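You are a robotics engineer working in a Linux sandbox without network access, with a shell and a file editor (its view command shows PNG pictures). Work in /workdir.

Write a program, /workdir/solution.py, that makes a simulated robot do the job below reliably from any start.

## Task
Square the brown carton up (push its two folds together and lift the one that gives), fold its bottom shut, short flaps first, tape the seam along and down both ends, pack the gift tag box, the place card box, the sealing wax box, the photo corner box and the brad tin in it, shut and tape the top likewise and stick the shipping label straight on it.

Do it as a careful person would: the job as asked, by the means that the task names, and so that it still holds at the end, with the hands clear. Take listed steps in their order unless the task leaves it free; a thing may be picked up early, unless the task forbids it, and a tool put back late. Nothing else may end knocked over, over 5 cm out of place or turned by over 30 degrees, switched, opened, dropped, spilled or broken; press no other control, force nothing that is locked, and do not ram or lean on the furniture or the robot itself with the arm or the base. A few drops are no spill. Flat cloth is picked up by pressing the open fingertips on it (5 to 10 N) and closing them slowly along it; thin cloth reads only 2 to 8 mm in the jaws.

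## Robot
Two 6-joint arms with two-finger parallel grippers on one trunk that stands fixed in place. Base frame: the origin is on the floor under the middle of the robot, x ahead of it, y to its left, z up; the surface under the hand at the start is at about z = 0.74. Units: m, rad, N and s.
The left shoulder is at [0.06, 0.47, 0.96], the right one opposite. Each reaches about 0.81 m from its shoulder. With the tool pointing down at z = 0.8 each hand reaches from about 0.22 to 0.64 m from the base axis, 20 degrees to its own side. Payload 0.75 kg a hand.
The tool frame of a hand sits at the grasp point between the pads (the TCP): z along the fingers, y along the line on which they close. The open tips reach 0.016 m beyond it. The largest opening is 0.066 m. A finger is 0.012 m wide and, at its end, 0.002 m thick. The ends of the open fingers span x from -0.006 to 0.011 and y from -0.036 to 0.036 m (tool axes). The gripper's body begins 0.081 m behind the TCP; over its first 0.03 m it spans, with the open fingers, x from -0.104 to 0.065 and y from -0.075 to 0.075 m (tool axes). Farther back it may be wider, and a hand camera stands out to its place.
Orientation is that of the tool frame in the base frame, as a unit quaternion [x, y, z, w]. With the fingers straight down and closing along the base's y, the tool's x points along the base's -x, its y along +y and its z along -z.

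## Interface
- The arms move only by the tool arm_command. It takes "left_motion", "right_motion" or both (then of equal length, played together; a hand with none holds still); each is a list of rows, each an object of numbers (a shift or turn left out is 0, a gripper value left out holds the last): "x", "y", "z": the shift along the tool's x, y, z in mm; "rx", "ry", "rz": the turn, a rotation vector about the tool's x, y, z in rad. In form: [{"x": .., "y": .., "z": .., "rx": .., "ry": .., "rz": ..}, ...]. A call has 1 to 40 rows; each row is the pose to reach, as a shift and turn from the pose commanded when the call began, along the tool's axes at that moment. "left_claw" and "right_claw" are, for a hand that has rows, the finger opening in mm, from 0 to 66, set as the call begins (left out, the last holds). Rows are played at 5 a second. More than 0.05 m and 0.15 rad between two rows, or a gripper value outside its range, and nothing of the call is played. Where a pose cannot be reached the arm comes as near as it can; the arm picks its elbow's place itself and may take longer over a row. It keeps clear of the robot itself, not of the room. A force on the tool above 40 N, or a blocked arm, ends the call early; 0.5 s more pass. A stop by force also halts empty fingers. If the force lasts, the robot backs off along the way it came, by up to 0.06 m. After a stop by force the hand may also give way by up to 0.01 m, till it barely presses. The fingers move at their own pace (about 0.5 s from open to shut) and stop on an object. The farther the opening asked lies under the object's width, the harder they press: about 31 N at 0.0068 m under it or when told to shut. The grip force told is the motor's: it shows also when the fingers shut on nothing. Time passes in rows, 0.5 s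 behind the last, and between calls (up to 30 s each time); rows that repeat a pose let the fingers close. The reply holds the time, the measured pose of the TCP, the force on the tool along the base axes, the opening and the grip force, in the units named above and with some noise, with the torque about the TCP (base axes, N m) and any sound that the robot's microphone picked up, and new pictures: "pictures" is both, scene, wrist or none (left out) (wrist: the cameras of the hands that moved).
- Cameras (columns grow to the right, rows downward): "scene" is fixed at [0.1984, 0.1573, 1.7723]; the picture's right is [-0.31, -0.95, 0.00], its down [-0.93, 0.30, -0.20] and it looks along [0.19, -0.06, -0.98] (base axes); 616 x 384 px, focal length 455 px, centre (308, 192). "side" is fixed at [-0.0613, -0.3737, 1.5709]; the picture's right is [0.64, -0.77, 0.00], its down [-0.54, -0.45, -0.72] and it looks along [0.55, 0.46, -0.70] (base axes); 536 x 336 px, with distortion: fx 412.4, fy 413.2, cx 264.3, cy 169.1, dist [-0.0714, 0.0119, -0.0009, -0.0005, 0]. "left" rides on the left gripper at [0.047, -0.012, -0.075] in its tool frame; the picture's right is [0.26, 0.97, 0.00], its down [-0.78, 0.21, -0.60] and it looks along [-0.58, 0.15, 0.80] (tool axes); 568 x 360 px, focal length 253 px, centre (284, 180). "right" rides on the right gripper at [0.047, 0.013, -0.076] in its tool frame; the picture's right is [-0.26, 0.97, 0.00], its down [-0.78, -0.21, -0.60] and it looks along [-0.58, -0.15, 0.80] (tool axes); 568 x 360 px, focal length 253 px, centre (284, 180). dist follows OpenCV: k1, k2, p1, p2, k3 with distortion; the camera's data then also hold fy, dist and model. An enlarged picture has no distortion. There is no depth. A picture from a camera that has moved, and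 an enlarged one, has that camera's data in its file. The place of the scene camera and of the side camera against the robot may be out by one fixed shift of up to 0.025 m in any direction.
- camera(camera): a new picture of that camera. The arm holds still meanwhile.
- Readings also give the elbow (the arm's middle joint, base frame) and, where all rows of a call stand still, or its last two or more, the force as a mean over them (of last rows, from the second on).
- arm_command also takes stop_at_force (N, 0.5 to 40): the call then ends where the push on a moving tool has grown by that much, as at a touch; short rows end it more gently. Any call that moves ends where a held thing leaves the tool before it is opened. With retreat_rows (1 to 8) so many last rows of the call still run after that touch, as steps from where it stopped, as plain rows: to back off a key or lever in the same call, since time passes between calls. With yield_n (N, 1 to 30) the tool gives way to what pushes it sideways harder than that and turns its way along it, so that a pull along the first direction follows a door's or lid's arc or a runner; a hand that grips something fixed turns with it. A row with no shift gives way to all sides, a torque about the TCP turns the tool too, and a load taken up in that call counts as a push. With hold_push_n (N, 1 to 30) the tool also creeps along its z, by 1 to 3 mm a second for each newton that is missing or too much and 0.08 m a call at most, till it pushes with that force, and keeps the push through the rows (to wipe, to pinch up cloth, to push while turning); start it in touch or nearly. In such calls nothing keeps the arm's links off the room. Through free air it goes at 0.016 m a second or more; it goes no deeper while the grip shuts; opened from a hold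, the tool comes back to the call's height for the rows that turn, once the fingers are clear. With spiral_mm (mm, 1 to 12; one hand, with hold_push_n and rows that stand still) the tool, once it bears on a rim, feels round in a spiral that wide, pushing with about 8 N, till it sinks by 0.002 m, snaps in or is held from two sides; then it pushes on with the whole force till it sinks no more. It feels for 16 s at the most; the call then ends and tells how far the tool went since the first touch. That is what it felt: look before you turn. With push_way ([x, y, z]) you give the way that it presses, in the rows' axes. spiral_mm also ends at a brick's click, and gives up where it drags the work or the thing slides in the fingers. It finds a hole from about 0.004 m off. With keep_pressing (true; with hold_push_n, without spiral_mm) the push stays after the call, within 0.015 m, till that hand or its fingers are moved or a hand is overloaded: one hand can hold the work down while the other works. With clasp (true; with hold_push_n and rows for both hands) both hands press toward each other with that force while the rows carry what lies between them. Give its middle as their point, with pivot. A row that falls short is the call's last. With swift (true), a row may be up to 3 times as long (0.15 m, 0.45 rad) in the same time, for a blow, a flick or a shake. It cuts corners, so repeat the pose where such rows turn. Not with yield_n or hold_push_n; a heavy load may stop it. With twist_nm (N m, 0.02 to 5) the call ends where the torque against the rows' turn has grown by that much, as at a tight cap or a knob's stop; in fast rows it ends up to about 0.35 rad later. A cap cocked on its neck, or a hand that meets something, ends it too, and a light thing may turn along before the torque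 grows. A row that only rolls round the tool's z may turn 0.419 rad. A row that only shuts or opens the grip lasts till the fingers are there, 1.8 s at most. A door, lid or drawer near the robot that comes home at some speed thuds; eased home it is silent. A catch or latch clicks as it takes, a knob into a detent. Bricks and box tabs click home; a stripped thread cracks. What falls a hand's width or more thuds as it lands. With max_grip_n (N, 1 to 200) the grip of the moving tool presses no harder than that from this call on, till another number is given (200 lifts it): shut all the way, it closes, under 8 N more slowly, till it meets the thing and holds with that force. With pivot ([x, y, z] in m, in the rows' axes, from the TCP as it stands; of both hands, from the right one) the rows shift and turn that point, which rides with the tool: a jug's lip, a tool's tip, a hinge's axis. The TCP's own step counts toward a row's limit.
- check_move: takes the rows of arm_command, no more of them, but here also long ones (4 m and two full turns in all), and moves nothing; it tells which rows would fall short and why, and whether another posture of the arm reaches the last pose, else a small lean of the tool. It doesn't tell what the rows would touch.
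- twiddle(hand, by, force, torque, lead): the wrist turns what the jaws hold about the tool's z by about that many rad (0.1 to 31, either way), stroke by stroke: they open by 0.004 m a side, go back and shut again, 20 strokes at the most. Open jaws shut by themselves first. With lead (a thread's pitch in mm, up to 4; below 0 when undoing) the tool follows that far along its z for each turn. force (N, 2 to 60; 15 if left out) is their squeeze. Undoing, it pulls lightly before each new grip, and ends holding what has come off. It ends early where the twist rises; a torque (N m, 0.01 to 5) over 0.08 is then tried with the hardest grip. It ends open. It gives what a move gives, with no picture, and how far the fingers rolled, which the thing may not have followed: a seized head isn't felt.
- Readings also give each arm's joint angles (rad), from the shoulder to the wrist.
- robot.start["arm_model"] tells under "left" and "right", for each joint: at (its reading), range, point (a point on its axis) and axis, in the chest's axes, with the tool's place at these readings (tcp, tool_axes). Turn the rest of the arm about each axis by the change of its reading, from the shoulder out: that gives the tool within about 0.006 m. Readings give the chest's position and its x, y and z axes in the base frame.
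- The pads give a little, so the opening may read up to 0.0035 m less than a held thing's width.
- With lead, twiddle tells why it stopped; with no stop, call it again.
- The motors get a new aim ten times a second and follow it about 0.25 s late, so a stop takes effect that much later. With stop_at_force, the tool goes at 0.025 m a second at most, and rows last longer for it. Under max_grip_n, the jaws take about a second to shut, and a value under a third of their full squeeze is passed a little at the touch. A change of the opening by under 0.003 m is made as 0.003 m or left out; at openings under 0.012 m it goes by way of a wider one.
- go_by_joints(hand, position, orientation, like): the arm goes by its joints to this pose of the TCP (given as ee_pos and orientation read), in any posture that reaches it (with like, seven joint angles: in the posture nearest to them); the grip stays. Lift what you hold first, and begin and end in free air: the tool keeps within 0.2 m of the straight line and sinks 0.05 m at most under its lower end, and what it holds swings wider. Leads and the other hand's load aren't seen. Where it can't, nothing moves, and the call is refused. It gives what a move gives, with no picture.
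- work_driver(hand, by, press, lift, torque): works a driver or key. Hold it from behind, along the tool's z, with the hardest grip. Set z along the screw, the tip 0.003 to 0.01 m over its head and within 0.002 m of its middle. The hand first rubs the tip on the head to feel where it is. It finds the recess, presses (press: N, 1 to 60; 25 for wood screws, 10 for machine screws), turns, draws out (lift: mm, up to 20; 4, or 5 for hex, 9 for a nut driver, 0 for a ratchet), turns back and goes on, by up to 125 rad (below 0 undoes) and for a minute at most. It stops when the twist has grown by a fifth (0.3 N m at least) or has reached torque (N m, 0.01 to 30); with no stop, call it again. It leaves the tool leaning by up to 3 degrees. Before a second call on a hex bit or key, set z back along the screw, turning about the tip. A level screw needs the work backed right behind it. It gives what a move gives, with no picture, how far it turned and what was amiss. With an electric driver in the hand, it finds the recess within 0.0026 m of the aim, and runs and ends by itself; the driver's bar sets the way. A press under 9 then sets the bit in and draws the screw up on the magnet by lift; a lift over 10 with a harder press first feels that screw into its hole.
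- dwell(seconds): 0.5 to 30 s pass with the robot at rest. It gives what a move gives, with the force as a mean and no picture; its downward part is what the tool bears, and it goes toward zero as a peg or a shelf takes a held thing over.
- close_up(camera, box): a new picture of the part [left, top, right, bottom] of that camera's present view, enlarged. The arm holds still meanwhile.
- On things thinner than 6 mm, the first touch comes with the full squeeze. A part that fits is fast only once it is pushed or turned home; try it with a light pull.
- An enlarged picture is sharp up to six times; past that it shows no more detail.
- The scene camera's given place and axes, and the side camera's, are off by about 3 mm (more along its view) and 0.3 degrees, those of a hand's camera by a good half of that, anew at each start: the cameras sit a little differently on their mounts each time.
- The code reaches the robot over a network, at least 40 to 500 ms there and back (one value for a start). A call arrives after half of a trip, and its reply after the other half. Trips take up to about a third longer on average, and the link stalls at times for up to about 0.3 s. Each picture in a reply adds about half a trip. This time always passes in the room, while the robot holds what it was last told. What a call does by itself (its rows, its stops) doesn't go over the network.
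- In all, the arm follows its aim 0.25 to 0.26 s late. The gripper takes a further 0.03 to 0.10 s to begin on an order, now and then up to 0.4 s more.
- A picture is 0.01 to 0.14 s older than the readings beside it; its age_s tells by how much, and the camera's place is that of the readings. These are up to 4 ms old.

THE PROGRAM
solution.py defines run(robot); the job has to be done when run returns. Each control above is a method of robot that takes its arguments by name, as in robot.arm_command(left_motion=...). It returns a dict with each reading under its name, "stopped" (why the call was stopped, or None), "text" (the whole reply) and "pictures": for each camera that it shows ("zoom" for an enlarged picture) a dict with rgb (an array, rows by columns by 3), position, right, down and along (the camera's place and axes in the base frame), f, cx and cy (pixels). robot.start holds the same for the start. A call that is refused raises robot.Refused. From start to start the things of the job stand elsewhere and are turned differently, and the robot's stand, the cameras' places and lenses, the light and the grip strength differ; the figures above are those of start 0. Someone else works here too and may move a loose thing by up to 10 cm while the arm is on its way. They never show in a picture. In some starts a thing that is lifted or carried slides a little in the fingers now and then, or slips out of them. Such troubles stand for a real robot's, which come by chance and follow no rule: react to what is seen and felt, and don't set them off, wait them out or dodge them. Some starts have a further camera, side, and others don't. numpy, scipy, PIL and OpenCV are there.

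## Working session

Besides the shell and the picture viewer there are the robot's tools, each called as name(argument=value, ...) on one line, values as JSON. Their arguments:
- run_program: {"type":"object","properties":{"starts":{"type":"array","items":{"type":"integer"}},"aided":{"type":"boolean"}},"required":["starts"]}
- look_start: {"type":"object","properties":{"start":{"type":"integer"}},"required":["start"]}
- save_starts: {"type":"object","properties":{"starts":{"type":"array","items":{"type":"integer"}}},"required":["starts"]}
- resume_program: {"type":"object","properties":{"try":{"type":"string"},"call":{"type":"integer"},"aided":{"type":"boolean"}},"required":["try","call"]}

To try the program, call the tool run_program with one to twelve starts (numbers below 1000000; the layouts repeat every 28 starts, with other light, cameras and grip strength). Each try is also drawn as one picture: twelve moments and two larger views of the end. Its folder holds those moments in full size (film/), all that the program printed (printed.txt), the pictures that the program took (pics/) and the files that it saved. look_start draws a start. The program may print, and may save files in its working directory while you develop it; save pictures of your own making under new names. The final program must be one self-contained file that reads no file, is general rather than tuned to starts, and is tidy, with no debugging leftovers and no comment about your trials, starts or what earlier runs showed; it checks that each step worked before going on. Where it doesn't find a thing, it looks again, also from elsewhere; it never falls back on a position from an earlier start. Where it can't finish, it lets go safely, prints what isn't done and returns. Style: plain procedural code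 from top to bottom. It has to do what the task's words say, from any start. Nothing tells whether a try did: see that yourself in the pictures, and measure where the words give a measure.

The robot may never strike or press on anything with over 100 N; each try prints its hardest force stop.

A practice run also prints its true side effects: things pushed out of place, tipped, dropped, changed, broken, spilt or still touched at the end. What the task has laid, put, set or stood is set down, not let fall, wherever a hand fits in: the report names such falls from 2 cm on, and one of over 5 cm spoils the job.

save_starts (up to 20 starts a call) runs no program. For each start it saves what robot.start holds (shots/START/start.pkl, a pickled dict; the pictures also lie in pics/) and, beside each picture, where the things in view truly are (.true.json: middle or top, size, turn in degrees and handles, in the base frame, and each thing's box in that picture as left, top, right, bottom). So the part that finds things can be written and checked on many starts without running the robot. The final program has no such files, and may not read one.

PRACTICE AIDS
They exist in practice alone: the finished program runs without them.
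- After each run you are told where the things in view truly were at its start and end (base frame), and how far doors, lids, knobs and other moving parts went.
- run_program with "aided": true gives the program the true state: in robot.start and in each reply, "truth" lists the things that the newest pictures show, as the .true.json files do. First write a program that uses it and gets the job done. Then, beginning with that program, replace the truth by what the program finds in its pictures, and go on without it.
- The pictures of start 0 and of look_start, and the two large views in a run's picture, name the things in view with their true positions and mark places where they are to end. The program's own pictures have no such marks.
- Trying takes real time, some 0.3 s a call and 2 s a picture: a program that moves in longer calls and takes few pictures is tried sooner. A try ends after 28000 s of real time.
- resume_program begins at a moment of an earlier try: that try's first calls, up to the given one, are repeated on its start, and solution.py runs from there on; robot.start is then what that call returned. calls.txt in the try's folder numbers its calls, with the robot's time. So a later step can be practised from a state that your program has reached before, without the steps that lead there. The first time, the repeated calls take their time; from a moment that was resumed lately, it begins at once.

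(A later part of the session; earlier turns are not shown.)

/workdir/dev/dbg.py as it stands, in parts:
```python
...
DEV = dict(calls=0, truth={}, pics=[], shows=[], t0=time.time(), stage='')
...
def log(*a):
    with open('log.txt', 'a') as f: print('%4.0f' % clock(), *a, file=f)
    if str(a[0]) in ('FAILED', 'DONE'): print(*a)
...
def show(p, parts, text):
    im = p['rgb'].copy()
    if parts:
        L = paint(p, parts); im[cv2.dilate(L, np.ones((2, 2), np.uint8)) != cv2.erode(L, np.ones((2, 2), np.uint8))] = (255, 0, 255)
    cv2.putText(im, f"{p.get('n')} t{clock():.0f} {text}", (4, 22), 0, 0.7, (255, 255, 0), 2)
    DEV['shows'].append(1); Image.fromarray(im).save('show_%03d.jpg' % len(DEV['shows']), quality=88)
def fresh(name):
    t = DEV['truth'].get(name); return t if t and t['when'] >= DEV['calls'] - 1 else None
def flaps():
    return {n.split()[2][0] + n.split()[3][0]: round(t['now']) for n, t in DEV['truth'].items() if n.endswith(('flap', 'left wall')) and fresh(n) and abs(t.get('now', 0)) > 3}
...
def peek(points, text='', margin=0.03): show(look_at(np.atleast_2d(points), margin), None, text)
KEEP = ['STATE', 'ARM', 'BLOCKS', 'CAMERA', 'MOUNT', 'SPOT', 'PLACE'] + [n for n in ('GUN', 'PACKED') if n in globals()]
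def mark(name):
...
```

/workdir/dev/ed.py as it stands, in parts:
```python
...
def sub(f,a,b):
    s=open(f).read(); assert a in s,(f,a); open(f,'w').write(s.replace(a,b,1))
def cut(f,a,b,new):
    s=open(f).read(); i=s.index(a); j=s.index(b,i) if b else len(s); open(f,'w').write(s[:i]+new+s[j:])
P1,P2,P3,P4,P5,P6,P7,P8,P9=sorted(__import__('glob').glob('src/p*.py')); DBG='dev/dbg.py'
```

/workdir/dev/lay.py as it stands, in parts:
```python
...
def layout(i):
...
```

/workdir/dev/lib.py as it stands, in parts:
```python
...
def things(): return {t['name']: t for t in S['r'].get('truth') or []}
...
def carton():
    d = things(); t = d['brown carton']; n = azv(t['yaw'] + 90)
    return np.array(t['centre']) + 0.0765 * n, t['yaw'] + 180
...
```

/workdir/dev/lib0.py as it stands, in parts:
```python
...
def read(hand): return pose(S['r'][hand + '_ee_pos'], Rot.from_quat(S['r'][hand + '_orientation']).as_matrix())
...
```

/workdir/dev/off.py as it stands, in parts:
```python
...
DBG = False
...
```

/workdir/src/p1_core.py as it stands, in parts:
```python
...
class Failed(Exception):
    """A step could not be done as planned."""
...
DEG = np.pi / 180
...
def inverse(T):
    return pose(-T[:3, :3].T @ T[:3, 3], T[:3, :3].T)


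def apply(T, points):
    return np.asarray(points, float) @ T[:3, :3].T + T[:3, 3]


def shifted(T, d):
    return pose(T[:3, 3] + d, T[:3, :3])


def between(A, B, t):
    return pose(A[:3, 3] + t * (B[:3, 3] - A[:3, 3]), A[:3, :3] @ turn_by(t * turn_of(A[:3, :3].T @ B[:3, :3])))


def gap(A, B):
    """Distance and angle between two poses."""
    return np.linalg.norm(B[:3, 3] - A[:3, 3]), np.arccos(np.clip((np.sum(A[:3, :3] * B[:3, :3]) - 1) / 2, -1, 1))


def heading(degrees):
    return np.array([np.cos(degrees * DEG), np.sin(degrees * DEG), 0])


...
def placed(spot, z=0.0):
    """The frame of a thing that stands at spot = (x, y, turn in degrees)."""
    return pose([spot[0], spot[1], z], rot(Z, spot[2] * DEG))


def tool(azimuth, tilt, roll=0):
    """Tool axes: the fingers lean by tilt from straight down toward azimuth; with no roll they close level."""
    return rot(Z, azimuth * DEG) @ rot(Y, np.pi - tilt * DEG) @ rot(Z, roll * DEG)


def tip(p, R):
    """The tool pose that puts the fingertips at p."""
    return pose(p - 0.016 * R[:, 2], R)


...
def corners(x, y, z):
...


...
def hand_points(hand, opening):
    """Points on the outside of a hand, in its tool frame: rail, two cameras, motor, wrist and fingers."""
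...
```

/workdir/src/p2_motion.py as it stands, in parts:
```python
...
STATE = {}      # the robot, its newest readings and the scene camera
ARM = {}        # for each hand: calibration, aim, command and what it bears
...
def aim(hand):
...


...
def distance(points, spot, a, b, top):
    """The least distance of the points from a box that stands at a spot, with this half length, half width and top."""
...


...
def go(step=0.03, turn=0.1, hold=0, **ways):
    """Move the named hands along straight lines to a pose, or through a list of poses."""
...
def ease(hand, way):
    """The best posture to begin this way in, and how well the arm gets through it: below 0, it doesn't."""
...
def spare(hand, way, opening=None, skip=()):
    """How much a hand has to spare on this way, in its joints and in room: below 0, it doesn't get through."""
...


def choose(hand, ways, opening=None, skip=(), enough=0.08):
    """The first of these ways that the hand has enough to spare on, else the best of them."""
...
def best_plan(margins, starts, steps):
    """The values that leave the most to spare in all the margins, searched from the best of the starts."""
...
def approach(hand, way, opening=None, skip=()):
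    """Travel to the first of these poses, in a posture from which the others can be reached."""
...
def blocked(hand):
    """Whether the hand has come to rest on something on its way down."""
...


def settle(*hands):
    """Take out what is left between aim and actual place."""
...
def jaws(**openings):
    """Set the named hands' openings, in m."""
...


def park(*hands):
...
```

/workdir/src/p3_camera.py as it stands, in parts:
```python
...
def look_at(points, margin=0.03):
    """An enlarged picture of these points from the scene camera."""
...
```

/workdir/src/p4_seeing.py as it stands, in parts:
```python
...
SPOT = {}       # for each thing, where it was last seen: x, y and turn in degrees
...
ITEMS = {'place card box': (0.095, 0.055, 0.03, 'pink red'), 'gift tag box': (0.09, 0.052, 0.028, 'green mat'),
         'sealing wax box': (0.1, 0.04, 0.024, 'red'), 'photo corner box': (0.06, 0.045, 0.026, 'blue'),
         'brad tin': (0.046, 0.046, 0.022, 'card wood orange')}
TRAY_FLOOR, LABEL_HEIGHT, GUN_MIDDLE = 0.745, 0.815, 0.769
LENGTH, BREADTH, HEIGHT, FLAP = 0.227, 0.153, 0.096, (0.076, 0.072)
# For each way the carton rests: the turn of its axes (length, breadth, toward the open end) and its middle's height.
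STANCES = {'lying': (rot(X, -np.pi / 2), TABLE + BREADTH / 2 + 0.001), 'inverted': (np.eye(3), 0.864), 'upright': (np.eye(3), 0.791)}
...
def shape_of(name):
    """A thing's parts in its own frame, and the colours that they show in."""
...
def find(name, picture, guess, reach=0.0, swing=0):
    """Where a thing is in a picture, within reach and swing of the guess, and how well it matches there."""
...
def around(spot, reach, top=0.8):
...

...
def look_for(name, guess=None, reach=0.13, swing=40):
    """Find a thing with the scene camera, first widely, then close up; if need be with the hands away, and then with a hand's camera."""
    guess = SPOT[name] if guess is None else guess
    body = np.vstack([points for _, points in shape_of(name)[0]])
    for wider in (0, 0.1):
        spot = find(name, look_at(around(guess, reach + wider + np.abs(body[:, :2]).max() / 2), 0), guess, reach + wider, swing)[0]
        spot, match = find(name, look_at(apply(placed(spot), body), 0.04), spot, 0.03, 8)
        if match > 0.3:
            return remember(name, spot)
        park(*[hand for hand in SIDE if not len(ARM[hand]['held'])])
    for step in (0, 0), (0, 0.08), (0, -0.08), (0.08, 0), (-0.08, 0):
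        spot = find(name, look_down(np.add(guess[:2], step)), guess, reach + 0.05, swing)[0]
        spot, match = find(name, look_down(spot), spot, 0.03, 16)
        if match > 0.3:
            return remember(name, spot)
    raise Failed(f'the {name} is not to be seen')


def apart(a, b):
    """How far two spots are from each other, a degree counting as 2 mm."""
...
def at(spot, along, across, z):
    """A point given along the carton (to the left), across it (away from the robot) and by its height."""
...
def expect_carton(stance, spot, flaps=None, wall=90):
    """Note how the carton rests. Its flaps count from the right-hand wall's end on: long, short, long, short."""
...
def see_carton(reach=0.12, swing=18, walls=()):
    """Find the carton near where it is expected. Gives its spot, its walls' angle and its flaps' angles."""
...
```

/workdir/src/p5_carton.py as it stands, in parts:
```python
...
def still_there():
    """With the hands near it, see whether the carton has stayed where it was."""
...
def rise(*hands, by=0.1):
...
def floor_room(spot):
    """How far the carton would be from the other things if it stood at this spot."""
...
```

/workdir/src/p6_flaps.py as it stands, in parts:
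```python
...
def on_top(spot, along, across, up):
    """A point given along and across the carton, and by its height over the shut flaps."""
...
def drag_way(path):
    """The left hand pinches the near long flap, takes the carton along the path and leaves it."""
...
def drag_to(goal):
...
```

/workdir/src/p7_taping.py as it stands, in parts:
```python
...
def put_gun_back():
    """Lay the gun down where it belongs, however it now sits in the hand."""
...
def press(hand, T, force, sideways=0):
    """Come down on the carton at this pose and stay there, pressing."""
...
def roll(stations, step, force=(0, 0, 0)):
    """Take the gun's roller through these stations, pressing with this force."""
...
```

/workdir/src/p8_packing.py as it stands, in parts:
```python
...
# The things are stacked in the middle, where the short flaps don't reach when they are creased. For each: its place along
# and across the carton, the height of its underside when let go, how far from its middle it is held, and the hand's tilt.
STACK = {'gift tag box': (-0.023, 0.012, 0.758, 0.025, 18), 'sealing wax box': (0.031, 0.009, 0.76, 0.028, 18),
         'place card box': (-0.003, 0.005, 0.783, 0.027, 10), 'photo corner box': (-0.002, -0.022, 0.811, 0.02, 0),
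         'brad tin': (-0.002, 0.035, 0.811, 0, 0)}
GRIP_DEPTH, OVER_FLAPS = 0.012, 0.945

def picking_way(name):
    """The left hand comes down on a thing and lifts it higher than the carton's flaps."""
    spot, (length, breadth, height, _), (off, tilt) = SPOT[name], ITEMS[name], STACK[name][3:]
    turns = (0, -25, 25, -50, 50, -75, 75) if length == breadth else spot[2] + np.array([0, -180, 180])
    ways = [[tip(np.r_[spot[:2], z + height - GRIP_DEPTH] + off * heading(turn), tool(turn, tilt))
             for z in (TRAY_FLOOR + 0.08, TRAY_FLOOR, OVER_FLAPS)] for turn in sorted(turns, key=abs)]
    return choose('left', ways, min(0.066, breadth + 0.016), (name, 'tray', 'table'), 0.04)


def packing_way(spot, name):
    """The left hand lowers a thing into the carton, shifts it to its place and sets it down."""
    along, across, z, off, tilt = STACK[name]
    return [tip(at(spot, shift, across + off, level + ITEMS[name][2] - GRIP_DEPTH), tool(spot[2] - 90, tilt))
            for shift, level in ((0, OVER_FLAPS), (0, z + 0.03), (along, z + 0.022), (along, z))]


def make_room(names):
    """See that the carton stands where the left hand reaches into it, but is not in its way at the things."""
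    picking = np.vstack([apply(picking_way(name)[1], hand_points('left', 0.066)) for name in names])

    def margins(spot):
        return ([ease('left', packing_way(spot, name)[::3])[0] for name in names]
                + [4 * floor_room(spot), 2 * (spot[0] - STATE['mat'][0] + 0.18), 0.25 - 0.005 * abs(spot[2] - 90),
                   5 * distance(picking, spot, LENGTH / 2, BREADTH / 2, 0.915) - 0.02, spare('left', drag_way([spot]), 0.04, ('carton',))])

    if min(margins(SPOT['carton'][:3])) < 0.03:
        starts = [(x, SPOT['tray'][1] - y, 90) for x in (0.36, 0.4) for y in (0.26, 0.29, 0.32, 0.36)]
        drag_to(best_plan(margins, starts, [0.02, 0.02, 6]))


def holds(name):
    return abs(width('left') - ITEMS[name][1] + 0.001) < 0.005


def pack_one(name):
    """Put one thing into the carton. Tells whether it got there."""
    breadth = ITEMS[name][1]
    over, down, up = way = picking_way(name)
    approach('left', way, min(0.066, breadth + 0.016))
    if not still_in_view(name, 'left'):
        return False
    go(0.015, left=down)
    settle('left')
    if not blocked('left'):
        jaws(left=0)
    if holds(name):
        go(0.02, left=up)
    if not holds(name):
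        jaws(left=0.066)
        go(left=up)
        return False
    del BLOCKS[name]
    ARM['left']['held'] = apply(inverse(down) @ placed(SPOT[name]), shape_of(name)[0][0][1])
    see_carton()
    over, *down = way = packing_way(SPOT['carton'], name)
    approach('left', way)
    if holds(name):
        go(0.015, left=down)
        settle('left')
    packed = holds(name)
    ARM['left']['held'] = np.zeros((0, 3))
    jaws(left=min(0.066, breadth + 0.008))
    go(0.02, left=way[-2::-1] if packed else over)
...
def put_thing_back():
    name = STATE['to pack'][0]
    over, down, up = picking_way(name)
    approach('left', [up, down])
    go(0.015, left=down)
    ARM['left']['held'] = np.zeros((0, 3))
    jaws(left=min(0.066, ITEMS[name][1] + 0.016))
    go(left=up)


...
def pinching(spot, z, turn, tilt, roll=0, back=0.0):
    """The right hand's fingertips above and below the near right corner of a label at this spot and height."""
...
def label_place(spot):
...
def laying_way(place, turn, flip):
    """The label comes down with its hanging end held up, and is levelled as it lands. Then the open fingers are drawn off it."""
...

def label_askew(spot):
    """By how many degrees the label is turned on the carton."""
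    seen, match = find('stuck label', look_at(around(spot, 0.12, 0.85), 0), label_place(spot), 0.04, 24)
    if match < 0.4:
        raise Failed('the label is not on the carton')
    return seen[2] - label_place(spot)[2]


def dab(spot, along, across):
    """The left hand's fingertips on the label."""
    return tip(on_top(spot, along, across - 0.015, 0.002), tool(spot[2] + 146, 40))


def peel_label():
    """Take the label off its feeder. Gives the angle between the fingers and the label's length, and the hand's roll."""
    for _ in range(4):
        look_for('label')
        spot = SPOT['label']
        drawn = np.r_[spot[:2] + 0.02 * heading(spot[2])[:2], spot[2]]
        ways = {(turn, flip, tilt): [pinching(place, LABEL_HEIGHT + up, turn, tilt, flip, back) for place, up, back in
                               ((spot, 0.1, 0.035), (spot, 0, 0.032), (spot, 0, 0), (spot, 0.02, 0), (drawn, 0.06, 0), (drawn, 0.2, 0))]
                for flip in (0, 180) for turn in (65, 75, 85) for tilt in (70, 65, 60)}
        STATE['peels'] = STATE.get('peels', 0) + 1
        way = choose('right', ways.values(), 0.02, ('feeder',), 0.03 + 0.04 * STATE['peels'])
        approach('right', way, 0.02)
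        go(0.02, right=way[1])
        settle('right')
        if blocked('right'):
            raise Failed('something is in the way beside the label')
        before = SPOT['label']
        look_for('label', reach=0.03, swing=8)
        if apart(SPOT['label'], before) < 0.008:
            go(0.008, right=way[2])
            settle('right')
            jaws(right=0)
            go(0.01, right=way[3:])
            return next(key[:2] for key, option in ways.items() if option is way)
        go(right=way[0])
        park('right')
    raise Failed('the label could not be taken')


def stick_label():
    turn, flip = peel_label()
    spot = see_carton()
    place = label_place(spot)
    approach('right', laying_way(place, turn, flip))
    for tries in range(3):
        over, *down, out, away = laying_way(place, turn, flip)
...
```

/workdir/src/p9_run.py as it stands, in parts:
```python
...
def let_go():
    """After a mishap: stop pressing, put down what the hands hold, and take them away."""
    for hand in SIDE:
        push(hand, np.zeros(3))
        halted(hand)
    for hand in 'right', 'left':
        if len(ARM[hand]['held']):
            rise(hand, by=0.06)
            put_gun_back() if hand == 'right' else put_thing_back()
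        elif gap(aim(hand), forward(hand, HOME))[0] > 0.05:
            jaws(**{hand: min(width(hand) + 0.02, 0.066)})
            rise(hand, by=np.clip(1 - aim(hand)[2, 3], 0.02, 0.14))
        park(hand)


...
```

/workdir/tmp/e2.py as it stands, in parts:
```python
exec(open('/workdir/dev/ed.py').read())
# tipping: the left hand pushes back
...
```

```bash
cd /workdir && cat dev/ed.py && cat > tmp/e.py <<'E'
exec(open('/workdir/dev/ed.py').read())
s=open(P8).read()
i=s.index('def label_askew(spot):')
s=s[:i]+'''def dab(spot, along, across):
    """The left hand's fingertips on the label."""
    return tip(on_top(spot, along, across - 0.015, 0.002), tool(spot[2] + 146, 40))


def peeling_ways(spot):
    """Ways to pinch the label and draw it off its feeder, by the fingers' angle to its length, the hand's roll and its tilt."""
    drawn = np.r_[spot[:2] + 0.02 * heading(spot[2])[:2], spot[2]]
    stations = (spot, 0.1, 0.035), (spot, 0, 0.032), (spot, 0, 0), (spot, 0.02, 0), (drawn, 0.06, 0), (drawn, 0.2, 0)
    return {(turn, flip, tilt): [pinching(place, LABEL_HEIGHT + up, turn, tilt, flip, back) for place, up, back in stations]
            for flip in (0, 180) for turn in (65, 75, 85) for tilt in (70, 65, 60)}


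def peel_label():
    """Take the label off its feeder. Gives the angle between the fingers and the label's length, and the hand's roll."""
    for _ in range(4):
        look_for('label')
        spot = SPOT['label']
        ways = peeling_ways(spot)
        STATE['peels'] = STATE.get('peels', 0) + 1
        way = choose('right', ways.values(), 0.02, ('feeder',), 0.08 * STATE['peels'] - 0.01)
        approach('right', way, 0.02)
        go(0.02, right=way[1])
        settle('right')
        if blocked('right'):
            raise Failed('something is in the way beside the label')
        look_for('label', reach=0.03, swing=8)
        if apart(SPOT['label'], spot) > 0.008:
            go(right=way[0])
        else:
            go(0.008, right=way[2])
            settle('right')
            jaws(right=0)
            go(0.01, right=way[3:])
            if find('label', look_at(around(spot, 0.1, LABEL_HEIGHT), 0), spot)[1] < LABEL_MATCH:
                hanging = corners((-0.057, 0.057), (-0.038, 0.038), (-0.03, 0))
                ARM['right']['held'] = apply(inverse(way[2]) @ placed(spot, LABEL_HEIGHT), hanging)
                return next(key[:2] for key, option in ways.items() if option is way)
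        park('right')
    raise Failed('the label could not be taken')


def lay_label(turn, flip):
    """Lay the label on the carton. The left hand holds it there while the right one lets go."""
    for _ in range(3):
        spot = see_carton()
        over, *down, out, away = way = laying_way(label_place(spot), turn, flip)
        approach('right', way)
        if still_there():
            break
        park('right')
    go(0.02, right=down[0])
    settle('right')
    ARM['right']['held'] = np.zeros((0, 3))
    go(0.006, right=down[1:])
    hold = dab(spot, -0.025, 0.015)
    approach('left', [shifted(hold, 0.06 * Z + 0.04 * Y), hold], 0)
    press('left', hold, 8)
    jaws(right=0.012)
    go(0.005, right=out)
    go(right=away)
    park('right')
    rise('left', by=0.02)


def smooth_label():
    """Press the label down from its middle outward."""
    spot = SPOT['carton']
    if gap(aim('left'), dab(spot, 0, 0))[0] > 0.08:
        spot = see_carton()
        approach('left', [shifted(dab(spot, 0, 0), up * Z) for up in (0.06, 0)], 0)
    for along, across in [(0, 0)] + [(along, across) for along in (-0.022, 0.022, -0.046, 0.046) for across in (0.026, -0.026)]:
        press('left', dab(spot, along, across), 6)
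        rise('left', by=0.02)
    rise('left', by=0.06)
    park()


def stick_label():
    if 'pinch' not in STATE:
        STATE['pinch'] = peel_label()
    if len(ARM['right']['held']):
        lay_label(*STATE['pinch'])
    smooth_label()
    place = label_place(see_carton())
    seen, match = find('stuck label', look_at(around(place, 0.12, 0.85), 0), place, 0.04, 24)
    if match < LABEL_MATCH or abs(seen[2] - place[2]) > 5:
        STATE['doubts'].append('the label does not seem to be straight on the carton')
'''
open(P8,'w').write(s)
sub(P4,"TRAY_FLOOR, LABEL_HEIGHT, GUN_MIDDLE = 0.745, 0.815, 0.769\n","TRAY_FLOOR, LABEL_HEIGHT, GUN_MIDDLE = 0.745, 0.815, 0.769\nLABEL_MATCH = 0.48      # more than for other things, as the empty feeder matches in part\n")
sub(P4,"""    body = np.vstack([points for _, points in shape_of(name)[0]])
    for wider in (0, 0.1):""","""    body, enough = np.vstack([points for _, points in shape_of(name)[0]]), LABEL_MATCH if name == 'label' else 0.3
    for wider in (0, 0.1):""")
sub(P4,"""0.04), spot, 0.03, 8)
        if match > 0.3:""","""0.04), spot, 0.03, 8)
        if match > enough:""")
sub(P4,"""spot, 0.03, 16)
        if match > 0.3:""","""spot, 0.03, 16)
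        if match > enough:""")
sub(P9,"""            put_gun_back() if hand == 'right' else put_thing_back()
""","""            if hand == 'left':
                put_thing_back()
            elif 'pinch' not in STATE:
                put_gun_back()
""")
E
python3 tmp/e.py; cat src/p5*.py
```

```text
import os; os.chdir('/workdir')
def sub(f,a,b):
    s=open(f).read(); assert a in s,(f,a); open(f,'w').write(s.replace(a,b,1))
def cut(f,a,b,new):
    s=open(f).read(); i=s.index(a); j=s.index(b,i) if b else len(s); open(f,'w').write(s[:i]+new+s[j:])
P1,P2,P3,P4,P5,P6,P7,P8,P9=sorted(__import__('glob').glob('src/p*.py')); DBG='dev/dbg.py'


# ------------------------------------------------------------------ squaring and turning the carton

PLACE = {}      # where on the table each part of the job is done


def come_near(ways, opening):
    """Bring both hands to the start of their ways, which is in free air."""
    for hand, way in ways.items():
        approach(hand, way)
    jaws(left=opening, right=opening)


def still_there():
    """With the hands near it, see whether the carton has stayed where it was."""
    before = SPOT['carton']
    return apart(see_carton(), before) < 0.012


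def rise(*hands, by=0.1):
    for hand in hands:
        push(hand, np.zeros(3))
    go(**{hand: shifted(aim(hand), by * Z) for hand in hands})


def clasp(spot, across, z, turned, off):
    """Both hands flat on the carton's end walls, so far off them, having turned it away from the robot by so much."""
    a = heading(spot[2])
    forth = rot(a, turned * DEG) @ heading(spot[2] - 90)
    poses = {}
    for hand, side in SIDE.items():
        R = frame(-side * a * np.cos(10 * DEG) + forth * np.sin(10 * DEG), forth)
        poses[hand] = pose(at(spot, side * (LENGTH / 2 + off), across, z) - R @ [-0.004, 0, 0.015], R)
    return poses


def clasp_spare(spot, across, z):
    ways = together([clasp(spot, across, z, 0, 0.02), clasp(spot, across, z, 0, -0.008), clasp(spot, across, 0.915, 90, 0)])
    return min(spare(hand, way, 0.046, ('carton',)) for hand, way in ways.items())


def plan_middle():
    """Choose the place between the tray and the tape gun where the carton is turned over."""
    near = max(STATE['mat'][0] - MAT_SIZE[0] / 2 + 0.08, 0.4)
    spots = [np.array([x, SPOT['tray'][1] - y, 90]) for x in near + np.arange(0, 0.07, 0.02) for y in np.arange(0.24, 0.33, 0.01)]
    PLACE['middle'] = max(spots, key=lambda spot: clasp_spare(spot, 0, 0.853) - 0.5 * spot[0])


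def floor_room(spot):
    """How far the carton would be from the other things if it stood at this spot."""
    a, b = (0.185, 0.123) if STATE['stance'] == 'flat' else (LENGTH / 2, BREADTH / 2)
    return clearance(apply(placed(spot), shell((-a, a), (-b, b), (0.745, 0.746), 0.03)), ('table', 'carton'))


def floor_path(goal):
    """Spots from the carton's place to the goal that keep it clear of the other things."""
    spot, t = SPOT['carton'][:3], np.linspace(0, 1, 9)[:, None]
    paths = [spot + (goal - spot) * np.minimum(1, t * pace) for pace in ([1, 1, 1], [1, 1, 2], [2, 2, 1])]
    return max(paths, key=lambda path: min(0.02, *map(floor_room, path[1:])))


def slide_flat(goal):
    """Press two fingertips on the flat carton and slide it to the goal."""
    path, ways = floor_path(goal), {}
    for hand, side in SIDE.items():
        points = [at(step, 0.07 * side, 0, TABLE + 0.014) for step in path]
        points = [points[0] + 0.06 * Z, points[0] + 0.012 * Z] + points
        ways[hand] = choose(hand, [[touch(p, tool(bearing(points[6] - SHOULDER[hand]) + turn, tilt)) for p in points]
                                   for tilt in (25, 35, 45) for turn in (0, 20 * side)], 0, ('table', 'carton'))
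        approach(hand, ways[hand])
    jaws(left=0, right=0)
    if not still_there():
        return
    go(**{hand: way[1] for hand, way in ways.items()})
    for hand in SIDE:
        push(hand, -6 * Z)
    go(0.008, **{hand: way[2] for hand, way in ways.items()})
    go(0.012, **{hand: way[3:] for hand, way in ways.items()})
    behind = {hand: (aim(hand) - actual(hand))[:3, 3] * [1, 1, 0] for hand in SIDE}
    go(0.012, **{hand: shifted(aim(hand), np.clip(behind[hand], -0.015, 0.015)) for hand in SIDE})
    rise(*SIDE, by=0.08)
    expect_carton('flat', goal)


def fold_tool(spot, hand, tilt, turn=0):
    return tool(spot[2] + 90 + 90 * SIDE[hand] + turn, tilt, -90 * SIDE[hand])


def folds(spot, angle, squeeze=0.0, slid=0.0, height=0.749, slopes=(0.2, 0.2)):
    """Where the fingertips hold the two folds with the walls at this angle, if they aim into them by squeeze, at these slopes."""
    across, sunk = -0.025 - squeeze / 2, np.interp(angle, (20, 60, 100, 130), (0, 0.005, 0.005, 0))
    low = TABLE + np.interp(angle, (25, 70), (0.0025, 0.0055))
    high = max(height, 0.7435 - sunk + 0.15 * np.sin(angle * DEG))
    return dict(left=at(spot, 0.18 + slid - squeeze, across, low + squeeze * slopes[0]),
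                right=at(spot, -0.042 + slid + squeeze - 0.15 * np.cos(angle * DEG), across, high + squeeze * slopes[1]))


def fold_ways(spot, hand, angle=0):
    """Ways for a hand to come down beside its fold."""
    p = folds(spot, angle, -0.012 * (angle > 0))[hand] + 0.012 * (hand == 'left') * heading(spot[2])
    return [[tip(p + up * Z, fold_tool(spot, hand, tilt, turn)) for up in (0.08, 0.014, 0)]
            for turn in (0, 15 * SIDE[hand]) for tilt in ((33, 30) if hand == 'left' else (30, 26))]


def squaring_spare(spot):
    """What there is to spare in opening the carton out at this spot, and in clasping it afterward."""
    opened = np.r_[at(spot, 0.06 + drift_for(spot), 0, 0)[:2], spot[2]]
    clasping = [spare(hand, [T], 0.046, ('carton',)) + 0.05 for hand, T in clasp(opened, 0, 0.853, 0, 0.02).items()]
    return [8 * floor_room(spot)] + clasping + [max(spare(hand, way[2:], 0, ('table', 'carton')) for way in fold_ways(spot, hand)[1::2])
                                                for hand in SIDE]


def drift_for(spot):
    """How far the carton is slid to the right while it opens, so that it ends up in the middle."""
    return np.clip(PLACE['middle'][1] - spot[1] - 0.07, -0.06, 0)


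def open_out(height):
    """Push the two folds together, lift the right one, which gives, and take it well over the top, as it springs back."""
    spot, start = SPOT['carton'][:3], SPOT['carton'][3] * (STATE['stance'] == 'lying')
    if start:
        spot = np.r_[at(spot, 0.075 * np.cos(start * DEG) - 0.07, 0, 0)[:2], spot[2]]
    a, drift, slopes = heading(spot[2]), drift_for(spot) * (start < 60), [0.2, 0.2]
    ways = {hand: choose(hand, fold_ways(spot, hand, start), 0, ('table', 'carton'), 0.04) for hand in SIDE}
    high = choose('right', [[tip(folds(spot, angle, 0, drift)['right'], fold_tool(spot, 'right', 45, turn)) for angle in (90, 140)]
                            for turn in (0, -15, -30)], 0, ('carton',))[0]

    def hands(angles, squeezes):
        stations = []
        for angle, squeeze in np.broadcast(angles, squeezes):
            points = folds(spot, angle, squeeze / 1000, drift * np.interp(angle, (60, 90), (0, 1)), height + 0.0008, slopes)
            lean = between(ways['right'][-1], high, np.interp(angle, (max(start, 30), 130), (0, 1)))
            stations.append(dict(left=tip(points['left'], ways['left'][-1][:3, :3]), right=tip(points['right'], lean[:3, :3])))
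        return together(stations)

    def span():
        return np.linalg.norm(fingertip('left') - fingertip('right'))

    def withdraw():
        go(0.006, **hands([0], -8))
        go(0.01, **{hand: [aim(hand) @ pose(-0.03 * Z), shifted(aim(hand) @ pose(-0.03 * Z), 0.06 * Z)] for hand in SIDE})

    approach('left', ways['left'])
    approach('right', ways['right'] + hands([90, 140], 0)['right'])
    jaws(left=0, right=0)
    if not still_there():
        return
    go(0.015, **{hand: way[1] for hand, way in ways.items()})
    let_down(0.005, left=ways['left'][2], right=hands([start], -12 * (start > 0))['right'][0])
    if not start:
        if fingertip('left')[2] > TABLE + 0.006:
            return withdraw()
        slopes[:] = min(0.2, 0.8 * sag('left', -a) - 0.2), 0.8 * sag('right', a) - 0.17
        go(0.004, left=hands([0], 4)['left'])
        go(0.005, **hands([0], 14))
        for _ in range(2):
            miss = height + 0.0005 - fingertip('right')[2]
            if abs(miss) < 0.0016:
                break
            go(0.005, **hands([0], 2))
            slopes[1] += np.clip(miss / 0.014, -0.25, 0.25)
            down = hands([0], 0)['right'][0]
            go(0.005, right=[shifted(down, -0.003 * a), shifted(down, 0.014 * Z - 0.003 * a)])
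            let_down(0.005, right=down)
            go(0.005, **hands([0], 14))
        flat = span()
        go(0.01, **hands([4, 6, 8, 10, 12, 15, 18, 21, 25], [15, 16, 17, 18, 18, 15, 12, 10, 8]))
        if not 0.004 < flat - span() < 0.015:
            go(0.01, **hands([15, 8, 3, 0], [10, 10, 10, 6]))
            return withdraw()
    go(0.012, **hands(np.r_[np.arange(start or 29, 94, 3), 95], 4))
    go(0.02, left=[shifted(aim('left'), 0.01 * a + 0.03 * Z), shifted(aim('left'), 0.14 * a + 0.18 * Z)])
    go(0.015, right=hands([*range(100, 141, 5), 140, *range(135, 94, -5)], 2)['right']
       + [shifted(hands([92], 0)['right'][0], 0.05 * Z - 0.02 * a)])
    expect_carton('lying', np.r_[at(spot, 0.06 + drift, 0, 0)[:2], spot[2]], wall=80)


def square_up():
    plan_middle()
    x = PLACE['middle'][0]
    goal = best_plan(lambda spot: squaring_spare(spot) + [0.25 - 0.014 * abs(spot[2] - 90), 0.2 - 3 * abs(spot[0] - x)],
                     [(x + dx, SPOT['tray'][1] - y, turn) for dx in (-0.02, 0.01) for y in (0.32, 0.34) for turn in (84, 90, 96)],
                     [0.015, 0.01, 4])
    enough = min(0.04, min(squaring_spare(goal)) - 0.03)
    for height in (0.749, 0.749, 0.7503, 0.7477, 0.749, 0.7515, 0.7465):
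        for _ in range(5 * (STATE['stance'] == 'flat')):
            if apart(SPOT['carton'], goal) < 0.03 and min(squaring_spare(SPOT['carton'][:3])) > enough:
                break
            slide_flat(goal)
            see_carton()
        open_out(height)
        park()
        if STATE['stance'] == 'flat':
            see_carton()
            continue
        seen = see_carton(walls=(80, 55, 30, 8))
        if seen[3] > 70:
            return
        if seen[3] < 10:
            expect_carton('flat', seen)
            see_carton()
    raise Failed('the carton did not open out')


def turn_over(across, z, goal, goal_z, top):
    """Clasp the carton by its end walls and give it a quarter turn. The goal is where the clasped points end up."""
    for _ in range(3):
        spot = SPOT['carton'][:3]
        start = np.r_[at(spot, 0, across, 0)[:2], spot[2]]
        stations = [clasp(start, 0, z + 0.12, 0, 0.04), clasp(start, 0, z, 0, 0.024), clasp(start, 0, z, 0, -0.008),
                    clasp(start, 0, top, 0, -0.008)]
        stations += [clasp(start + (goal - start) * t / 90, 0, top, t, -0.008) for t in range(5, 91, 5)]
        stations += [clasp(goal, 0, goal_z, 90, -0.008), clasp(goal, 0, goal_z, 90, 0.025), clasp(goal, 0, goal_z + 0.13, 90, 0.04)]
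        come_near(together(stations), 0.046)
        if still_there():
            break
    go(**stations[1])
    settle(*SIDE)
    if any(map(blocked, SIDE)):
        raise Failed('something is in the way beside the carton')
    go(0.005, **stations[2])
    go(0.015, **together(stations[3:-3]))
    go(0.008, **together(stations[-3:-1]))
    go(**stations[-1])
    park()


def shove(by):
    """Push the lying carton along the table with one hand's fingertips, so far to the left."""
    spot, hand = SPOT['carton'][:3], 'right' if by > 0 else 'left'
    side = SIDE[hand]
    wall = side * LENGTH / 2 - 0.06 * np.cos(SPOT['carton'][3] * DEG)
    way = choose(hand, [[tip(at(spot, wall + shift, 0, z), tool(spot[2] + 90 + 90 * side + turn, tilt))
                         for shift, z in ((0.025 * side, 0.92), (0.025 * side, 0.775), (by, 0.775), (by + 0.03 * side, 0.79), (by + 0.03 * side, 0.92))]
                        for tilt in (40, 50) for turn in (0, 20 * side)], 0, ('carton',))
    approach(hand, way, 0)
    if still_there():
        go(0.02, **{hand: way[1]})
        go(0.01, **{hand: way[2:]})
        expect_carton('lying', np.r_[at(spot, by, 0, 0)[:2], spot[2]], wall=SPOT['carton'][3])
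    park(hand)
    see_carton()


def stand_on_top():
    goal = PLACE['middle']
    for _ in range(3):
        spot = SPOT['carton'][:3]
        by = (goal - spot)[:2] @ heading(spot[2])[:2]
        if abs(by) < 0.015 or min(spare(hand, [T], 0.046, ('carton',)) for hand, T in clasp(spot, 0, 0.853, 0, 0.02).items()) > -0.02:
            break
        shove(by)
    turn_over(0, 0.853, goal + [0.025, 0, 0], 0.864, 0.92)
    expect_carton('inverted', goal - [0.01, 0, 0])
    see_carton()


def swinging_ways(hand, spot, end, line, reach, count=2):
    """Ways for shut fingertips to push a wall round, ahead of its middle, then close in on it and shift it to the end spot."""
    side, turn = SIDE[hand], end[2] - spot[2]
    stations = [(0, 0, 0.02, 0.05), (0, 0, 0.02, 0), *[(t, 0, 0.003, 0) for t in np.linspace(0, 1, count)],
                (1, 0, -0.004, 0), (1, 1, -0.004, 0), (1, 1, 0.02, 0), (1, 1, 0.02, 0.05)]

    def fingers(turned, shift, off, up, tilt, follow):
        now, lead = line + turned * turn, np.clip((1 - turned) * turn, -22, 22)
        p = on_top(spot + shift * (end - spot), 0, 0, up - 0.022) + side * (reach + off) / np.cos(lead * DEG) * heading(now + lead)
        return tip(p, tool(follow * (now - 90) - 90 * side, tilt))

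    return [[fingers(*station, tilt, follow) for station in stations] for follow in (0.5, 0.3) for tilt in (45, 38, 55)]


def best_stroke(goal):
    """How much nearer to the goal one stroke brings the carton, the line of the fingertips, their reach, and where it ends."""
    spot, strokes = SPOT['carton'][:3], []
    for quarter, reach in ((0, LENGTH / 2), (90, BREADTH / 2)):
        line = (spot[2] + quarter) % 180
        turn = np.clip(line + goal[2] - spot[2], 36, 144) - line
        along = heading(line + turn)
        end = spot + along * (along @ (goal - spot)) + turn * Z
        strokes.append(((apart(spot, goal) - apart(end, goal)) * (abs(line - 90) < 62), line, reach, end))
    return max(strokes, key=lambda stroke: stroke[0])


def swing_to(goal):
    """Take the carton between two fingertips and turn it, stroke by stroke, until it stands at the goal."""
    for _ in range(9):
        gain, line, reach, end = best_stroke(goal)
        if gain < 0.014:
            return park()
        ways = {hand: choose(hand, swinging_ways(hand, SPOT['carton'][:3], end, line, reach, 19), 0, ('carton',)) for hand in SIDE}
        come_near(ways, 0)
        if not still_there():
            continue
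        go(**{hand: way[1] for hand, way in ways.items()})
        go(0.006, **{hand: way[2] for hand, way in ways.items()})
        go(0.012, **{hand: way[3:] for hand, way in ways.items()})
        expect_carton(STATE['stance'], end)
        see_carton()
    raise Failed('the carton could not be turned round')


def stand_upright():
    goal = PLACE['middle']
    swing_to(goal)
    turn_over(-0.03, 0.864, goal + [0.02, 0, 0], 0.8465, 0.915)
    STATE['taped'] = True
    expect_carton('lying', goal + [0.02, 0, 0], np.zeros(4))
    see_carton()
    turn_over(-0.033, 0.851, goal + [0.0325, 0, 0], 0.824, 0.9)
    expect_carton('upright', goal)
    see_carton()
```

```bash
cd /workdir && cat > tmp/e.py <<'E'
exec(open('/workdir/dev/ed.py').read())
sub(P5,'''def still_there():
    """With the hands near it, see whether the carton has stayed where it was."""
    before = SPOT['carton']
    return apart(see_carton(), before) < 0.012''','''def still_there(within=0.012):
    """With the hands near it, see whether the carton has stayed where it was."""
    before = SPOT['carton']
    return apart(see_carton(), before) < within''')
sub(P8,'''    for _ in range(3):
        spot = see_carton()
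        over, *down, out, away = way = laying_way(label_place(spot), turn, flip)
        approach('right', way)
        if still_there():
            break
        park('right')
''','''    spot = see_carton()
    over, *down, out, away = way = laying_way(label_place(spot), turn, flip)
    approach('right', way)
    if not still_there(0.03):
        raise Failed('the carton has been moved')
    expect_carton('upright', spot)
''')
sub(DBG,"KEEP = [","""_settle = settle
def settle(*h):
    _settle(*h)
    if DEV['stage'] == 'stick_label' and len(ARM['right']['held']):
        p = look_at(around(label_place(SPOT['carton']), 0.09, 0.93), 0); DEV['pics'][-1].update(hover=STATE['pinch'], label=fresh('shipping label')); show(p, None, 'hover'); log('hover', p['n'], STATE['pinch'])
KEEP = [""")
E
python3 tmp/e.py; cat > tmp/k1.py <<'E'
exec(open('/workdir/dev/lay.py').read())
def ways_for(name,tilt):
    spot, (length, breadth, height, _), (off, _) = SPOT[name], ITEMS[name], STACK[name][3:]
    turns = (0, -25, 25, -50, 50, -75, 75) if length == breadth else spot[2] + np.array([0, -180, 180])
    return [[tip(np.r_[spot[:2], z + height - GRIP_DEPTH] + off * heading(turn), tool(turn, tilt)) for z in (TRAY_FLOOR + 0.08, TRAY_FLOOR, OVER_FLAPS)] for turn in sorted(turns, key=abs)]
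for i in range(28):
    D=layout(i); o=[]
    for n in STACK:
        if n not in SPOT: o.append(n[:5]+'?'); continue
        sp=[max(spare('left',w,min(0.066,ITEMS[n][1]+0.016),(n,'tray','table')) for w in ways_for(n,STACK[n][4]+d)) for d in (0,8,16,24)]
        if sp[0]<0.2: o.append('%s (%.2f %.2f %.0f) %s'%(n[:5],*SPOT[n],np.round(sp,2)))
    print(i,' | '.join(o))
E
python3 tmp/k1.py
```

```text
0 gift  (0.54 0.41 -7) [ 0.15  0.12 -0.12 -0.14] | seali (0.40 0.42 -1) [ 0.06 -0.06 -0.04  0.01] | place (0.53 0.32 -1) [0.17 0.18 0.16 0.07]
1 gift  (0.52 0.33 -2) [0.15 0.14 0.03 0.07] | seali (0.38 0.33 4) [0.19 0.15 0.18 0.17] | place (0.52 0.24 4) [0.19 0.17 0.16 0.16]
2 gift  (0.50 0.44 -1) [ 0.15  0.04 -0.09 -0.1 ] | seali (0.37 0.43 5) [ 0.01 -0.01  0.01  0.09] | place (0.51 0.35 5) [0.17 0.17 0.16 0.1 ]
3 gift  (0.52 0.44 -2) [ 0.15  0.07 -0.11 -0.11] | seali (0.39 0.43 4) [ 0.04 -0.03 -0.01  0.06] | place (0.52 0.35 4) [0.17 0.17 0.16 0.09]
4 gift  (0.52 0.39 -3) [ 0.15  0.1  -0.07 -0.05] | seali (0.39 0.39 3) [0.08 0.03 0.07 0.14] | place (0.52 0.30 3) [0.19 0.18 0.16 0.15]
5 gift  (0.52 0.39 -3) [ 0.15  0.1  -0.07 -0.05] | seali (0.39 0.39 3) [0.08 0.03 0.07 0.14] | place (0.52 0.30 3) [0.19 0.18 0.16 0.15]
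6 gift  (0.58 0.33 -3) [0.15 0.14 0.09 0.04] | place (0.58 0.23 3) [-0.01  0.15  0.16  0.16]
7 gift  (0.47 0.33 -3) [0.15 0.09 0.05 0.09] | seali (0.34 0.33 3) [0.19 0.15 0.19 0.17] | place (0.47 0.24 3) [0.19 0.18 0.16 0.16]
8 gift  (0.57 0.49 -3) [ 0.15  0.14 -0.03 -0.07] | seali (0.43 0.49 3) [ 0.12 -0.12 -0.12 -0.07] | place (0.57 0.40 3) [0.17 0.17 0.16 0.04]
9 gift  (0.58 0.34 -2) [0.15 0.14 0.08 0.04] | place (0.58 0.25 4) [0.01 0.17 0.16 0.16]
10 gift  (0.61 0.43 0) [ 0.15  0.15  0.06 -0.08] | place (0.61 0.34 6) [-0.02  0.15  0.16  0.16]
11 gift  (0.30 0.26 -3) [0.15 0.14 0.14 0.11] | place (0.30 0.35 3) [0.19 0.16 0.12 0.15]
12 gift  (0.52 0.37 -3) [ 0.15  0.11 -0.04 -0.01] | seali (0.38 0.37 3) [0.1  0.06 0.1  0.17] | place (0.52 0.28 3) [0.19 0.17 0.16 0.16]
13 gift  (0.57 0.39 -3) [ 0.15  0.14 -0.01 -0.06] | seali (0.43 0.39 3) [0.16 0.03 0.04 0.09] | place (0.57 0.30 3) [0.16 0.17 0.16 0.16]
14 gift  (0.52 0.44 -3) [ 0.15  0.07 -0.13 -0.13] | seali (0.39 0.44 3) [ 0.03 -0.05 -0.04  0.03] | place (0.52 0.35 3) [0.17 0.17 0.16 0.07]
15 gift  (0.52 0.43 -4) [ 0.15  0.07 -0.13 -0.13] | seali (0.38 0.43 2) [ 0.03 -0.05 -0.03  0.03] | place (0.52 0.34 2) [0.17 0.17 0.16 0.07]
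16 gift  (0.51 0.44 -1) [ 0.15  0.06 -0.1  -0.1 ] | seali (0.38 0.43 5) [ 0.03 -0.02  0.01  0.08] | place (0.52 0.35 5) [0.17 0.17 0.16 0.1 ]
17 gift  (0.57 0.38 -1) [ 0.15  0.14  0.01 -0.02] | seali (0.43 0.38 5) [0.17 0.08 0.08 0.15] | place (0.57 0.29 5) [0.15 0.17 0.16 0.16]
18 gift  (0.34 0.29 -5) [0.15 0.14 0.12 0.1 ] | place (0.35 0.38 1) [0.2  0.07 0.04 0.1 ]
19 gift  (0.62 0.29 -3) [0.07 0.14 0.14 0.09] | place (0.62 0.20 3) [-0.31 -0.15  0.    0.16]
20 gift  (0.56 0.33 -3) [0.15 0.14 0.06 0.03] | place (0.56 0.24 3) [0.06 0.17 0.16 0.16]
21 gift  (0.55 0.48 0) [ 0.15  0.14 -0.09 -0.11] | seali (0.42 0.47 6) [ 0.09 -0.08 -0.06 -0.02] | place (0.56 0.39 6) [0.17 0.17 0.16 0.07]
22 gift  (0.52 0.39 -3) [ 0.15  0.1  -0.07 -0.05] | seali (0.39 0.39 3) [0.08 0.03 0.07 0.14] | place (0.52 0.30 3) [0.19 0.18 0.16 0.15]
23 gift  (0.52 0.39 -3) [ 0.15  0.1  -0.07 -0.05] | seali (0.39 0.39 3) [0.08 0.03 0.07 0.14] | place (0.52 0.30 3) [0.19 0.18 0.16 0.15]
24 gift  (0.56 0.39 -3) [ 0.15  0.14 -0.02 -0.06] | seali (0.43 0.39 3) [0.15 0.04 0.04 0.1 ] | place (0.56 0.30 3) [0.17 0.17 0.16 0.16]
25 gift  (0.57 0.29 -3) [0.15 0.14 0.14 0.09] | place (0.57 0.20 3) [-0.06  0.09  0.16  0.16]
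26 gift  (0.53 0.43 -4) [ 0.15  0.09 -0.13 -0.08] | seali (0.39 0.44 2) [ 0.05 -0.06 -0.04  0.02] | place (0.53 0.34 2) [0.17 0.17 0.16 0.07]
27 gift  (0.57 0.33 -6) [ 0.14  0.14  0.04 -0.01] | place (0.56 0.24 0) [0.07 0.17 0.16 0.15]
```

```bash
cd /workdir && cat > tmp/k2.py <<'E'
exec(open('/workdir/dev/lay.py').read())
layout(0); spot=np.array([0.4,0.1,90.])
for n in STACK:
    o=[]
    for tilt in (0,10,18,26,30,34):
        s=list(STACK[n]); old=STACK[n]; s[4]=tilt; STACK[n]=tuple(s); way=packing_way(spot,n); STACK[n]=old
        poses=[between(a,b,t) for a,b in zip(way,way[1:]) for t in np.linspace(0,1,8)]
        P=np.vstack([apply(T,hand_points('left',min(0.066,ITEMS[n][1]+0.008))) for T in poses]); P=P[P[:,2]<0.916]
        near=P[P[:,0].argmin()]; far=P[P[:,0].argmax()]
        o.append('t%d near %.0f@%.2f far %.0f@%.2f'%(tilt,1000*(near[0]-0.4+0.0745),near[2],1000*(0.4745-far[0]),far[2]))
    print(n,' | '.join(o))
E
python3 tmp/k2.py
```

```text
gift tag box t0 near 50@0.91 far -85@0.91 | t10 near 32@0.90 far -39@0.92 | t18 near 20@0.91 far -20@0.92 | t26 near 6@0.91 far 29@0.91 | t30 near -3@0.92 far 34@0.90 | t34 near -26@0.92 far 34@0.90
sealing wax box t0 near 49@0.91 far -84@0.92 | t10 near 32@0.90 far -39@0.91 | t18 near 20@0.91 far -20@0.91 | t26 near 6@0.91 far 29@0.92 | t30 near -3@0.91 far 34@0.91 | t34 near -26@0.91 far 34@0.91
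place card box t0 near 45@0.91 far -56@0.92 | t10 near 27@0.91 far 27@0.92 | t18 near 15@0.91 far 36@0.90 | t26 near 4@0.90 far 39@0.91 | t30 near -0@0.91 far 39@0.91 | t34 near -4@0.90 far 39@0.91
photo corner box t0 near 10@0.91 far 49@0.92 | t10 near -3@0.91 far 61@0.92 | t18 near -19@0.91 far 70@0.92 | t26 near -30@0.92 far 73@0.90 | t30 near -34@0.92 far 73@0.90 | t34 near -38@0.91 far 73@0.90
brad tin t0 near 48@0.92 far 12@0.91 | t10 near 30@0.91 far 24@0.92 | t18 near 18@0.92 far 33@0.91 | t26 near 7@0.92 far 36@0.91 | t30 near 3@0.91 far 36@0.91 | t34 near -1@0.90 far 36@0.91
```

```bash
cd /workdir && cat > tmp/e.py <<'E'
exec(open('/workdir/dev/ed.py').read())
sub(P8,"how far from its middle it is held, and the hand's tilt.","how far from its middle it is held, and the hand's least tilt.")
cut(P8,'def picking_way(name):','def holds(name):','''def picking_way(name):
    """The left hand comes down on a thing and lifts it higher than the carton's flaps. It tilts more for a thing that is far off."""
    spot, (length, breadth, height, _), (off, least) = SPOT[name], ITEMS[name], STACK[name][3:]
    turns = (0, -25, 25, -50, 50, -75, 75) if length == breadth else spot[2] + np.array([0, -180, 180])
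    ways = [[tip(np.r_[spot[:2], z + height - GRIP_DEPTH] + off * heading(turn), tool(turn, tilt))
             for z in (TRAY_FLOOR + 0.08, TRAY_FLOOR, OVER_FLAPS)] for tilt in range(least, 31, 4) for turn in sorted(turns, key=abs)]
    return choose('left', ways, min(0.066, breadth + 0.016), (name, 'tray', 'table'), 0.04)


def packing_way(spot, name, picking):
    """The left hand, tilted as it was in picking a thing up, lowers it into the carton, shifts it to its place and sets it down."""
    along, across, z, off, _ = STACK[name]
    tilt = np.arccos(np.clip(-picking[0][2, 2], -1, 1)) / DEG
    return [tip(at(spot, shift, across + off, level + ITEMS[name][2] - GRIP_DEPTH), tool(spot[2] - 90, tilt))
            for shift, level in ((0, OVER_FLAPS), (0, z + 0.03), (along, z + 0.022), (along, z))]


def make_room(names):
    """See that the carton stands where the left hand reaches into it, but is not in its way at the things."""
    pickings = {name: picking_way(name) for name in names}
    hands = np.vstack([apply(way[1], hand_points('left', 0.066)) for way in pickings.values()])

    def margins(spot):
        return ([ease('left', packing_way(spot, name, way)[::3])[0] for name, way in pickings.items()]
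                + [4 * floor_room(spot), 2 * (spot[0] - STATE['mat'][0] + 0.18), 0.25 - 0.005 * abs(spot[2] - 90),
                   5 * distance(hands, spot, LENGTH / 2, BREADTH / 2, 0.915) - 0.02, spare('left', drag_way([spot]), 0.04, ('carton',))])

    if min(margins(SPOT['carton'][:3])) < 0.03:
        starts = [(x, SPOT['tray'][1] - y, 90) for x in (0.36, 0.4) for y in (0.26, 0.29, 0.32, 0.36)]
        drag_to(best_plan(margins, starts, [0.02, 0.02, 6]))


''')
sub(P8,"    over, down, up = way = picking_way(name)\n    approach('left', way, min(0.066, breadth + 0.016))","    over, down, up = STATE['picking'] = picking_way(name)\n    approach('left', STATE['picking'], min(0.066, breadth + 0.016))")
sub(P8,"packing_way(SPOT['carton'], name)","packing_way(SPOT['carton'], name, STATE['picking'])")
sub(P8,"    over, down, up = picking_way(name)\n    approach('left', [up, down])","    over, down, up = STATE['picking']\n    approach('left', [up, down])")
E
python3 tmp/e.py; rm -f tmp/extra.py; ./mk; cat > tmp/k3.py <<'E'
exec(open('/workdir/dev/lay.py').read())
for i in range(28):
    D=layout(i); o=[]
    for n in STACK:
        if n not in SPOT: continue
        t=time.time(); w=picking_way(n); tilt=np.arccos(-w[0][2,2].clip(-1,1))/DEG; s=spare('left',w,min(0.066,ITEMS[n][1]+0.016),(n,'tray','table'))
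        if abs(tilt-STACK[n][4])>1 or s<0.04: o.append('%s t%.0f %.2f (%.2fs)'%(n[:5],tilt,s,time.time()-t))
    if o: print(i,' | '.join(o))
E
python3 tmp/k3.py
```

```text
2 seali t18 0.01 (0.04s)
3 seali t18 0.04 (0.05s)
6 place t14 0.07 (0.02s)
9 place t14 0.09 (0.02s)
10 place t14 0.07 (0.02s)
14 seali t18 0.03 (0.04s)
15 seali t18 0.03 (0.04s)
16 seali t18 0.03 (0.04s)
19 place t30 0.08 (0.03s)
25 place t18 0.09 (0.02s)
```

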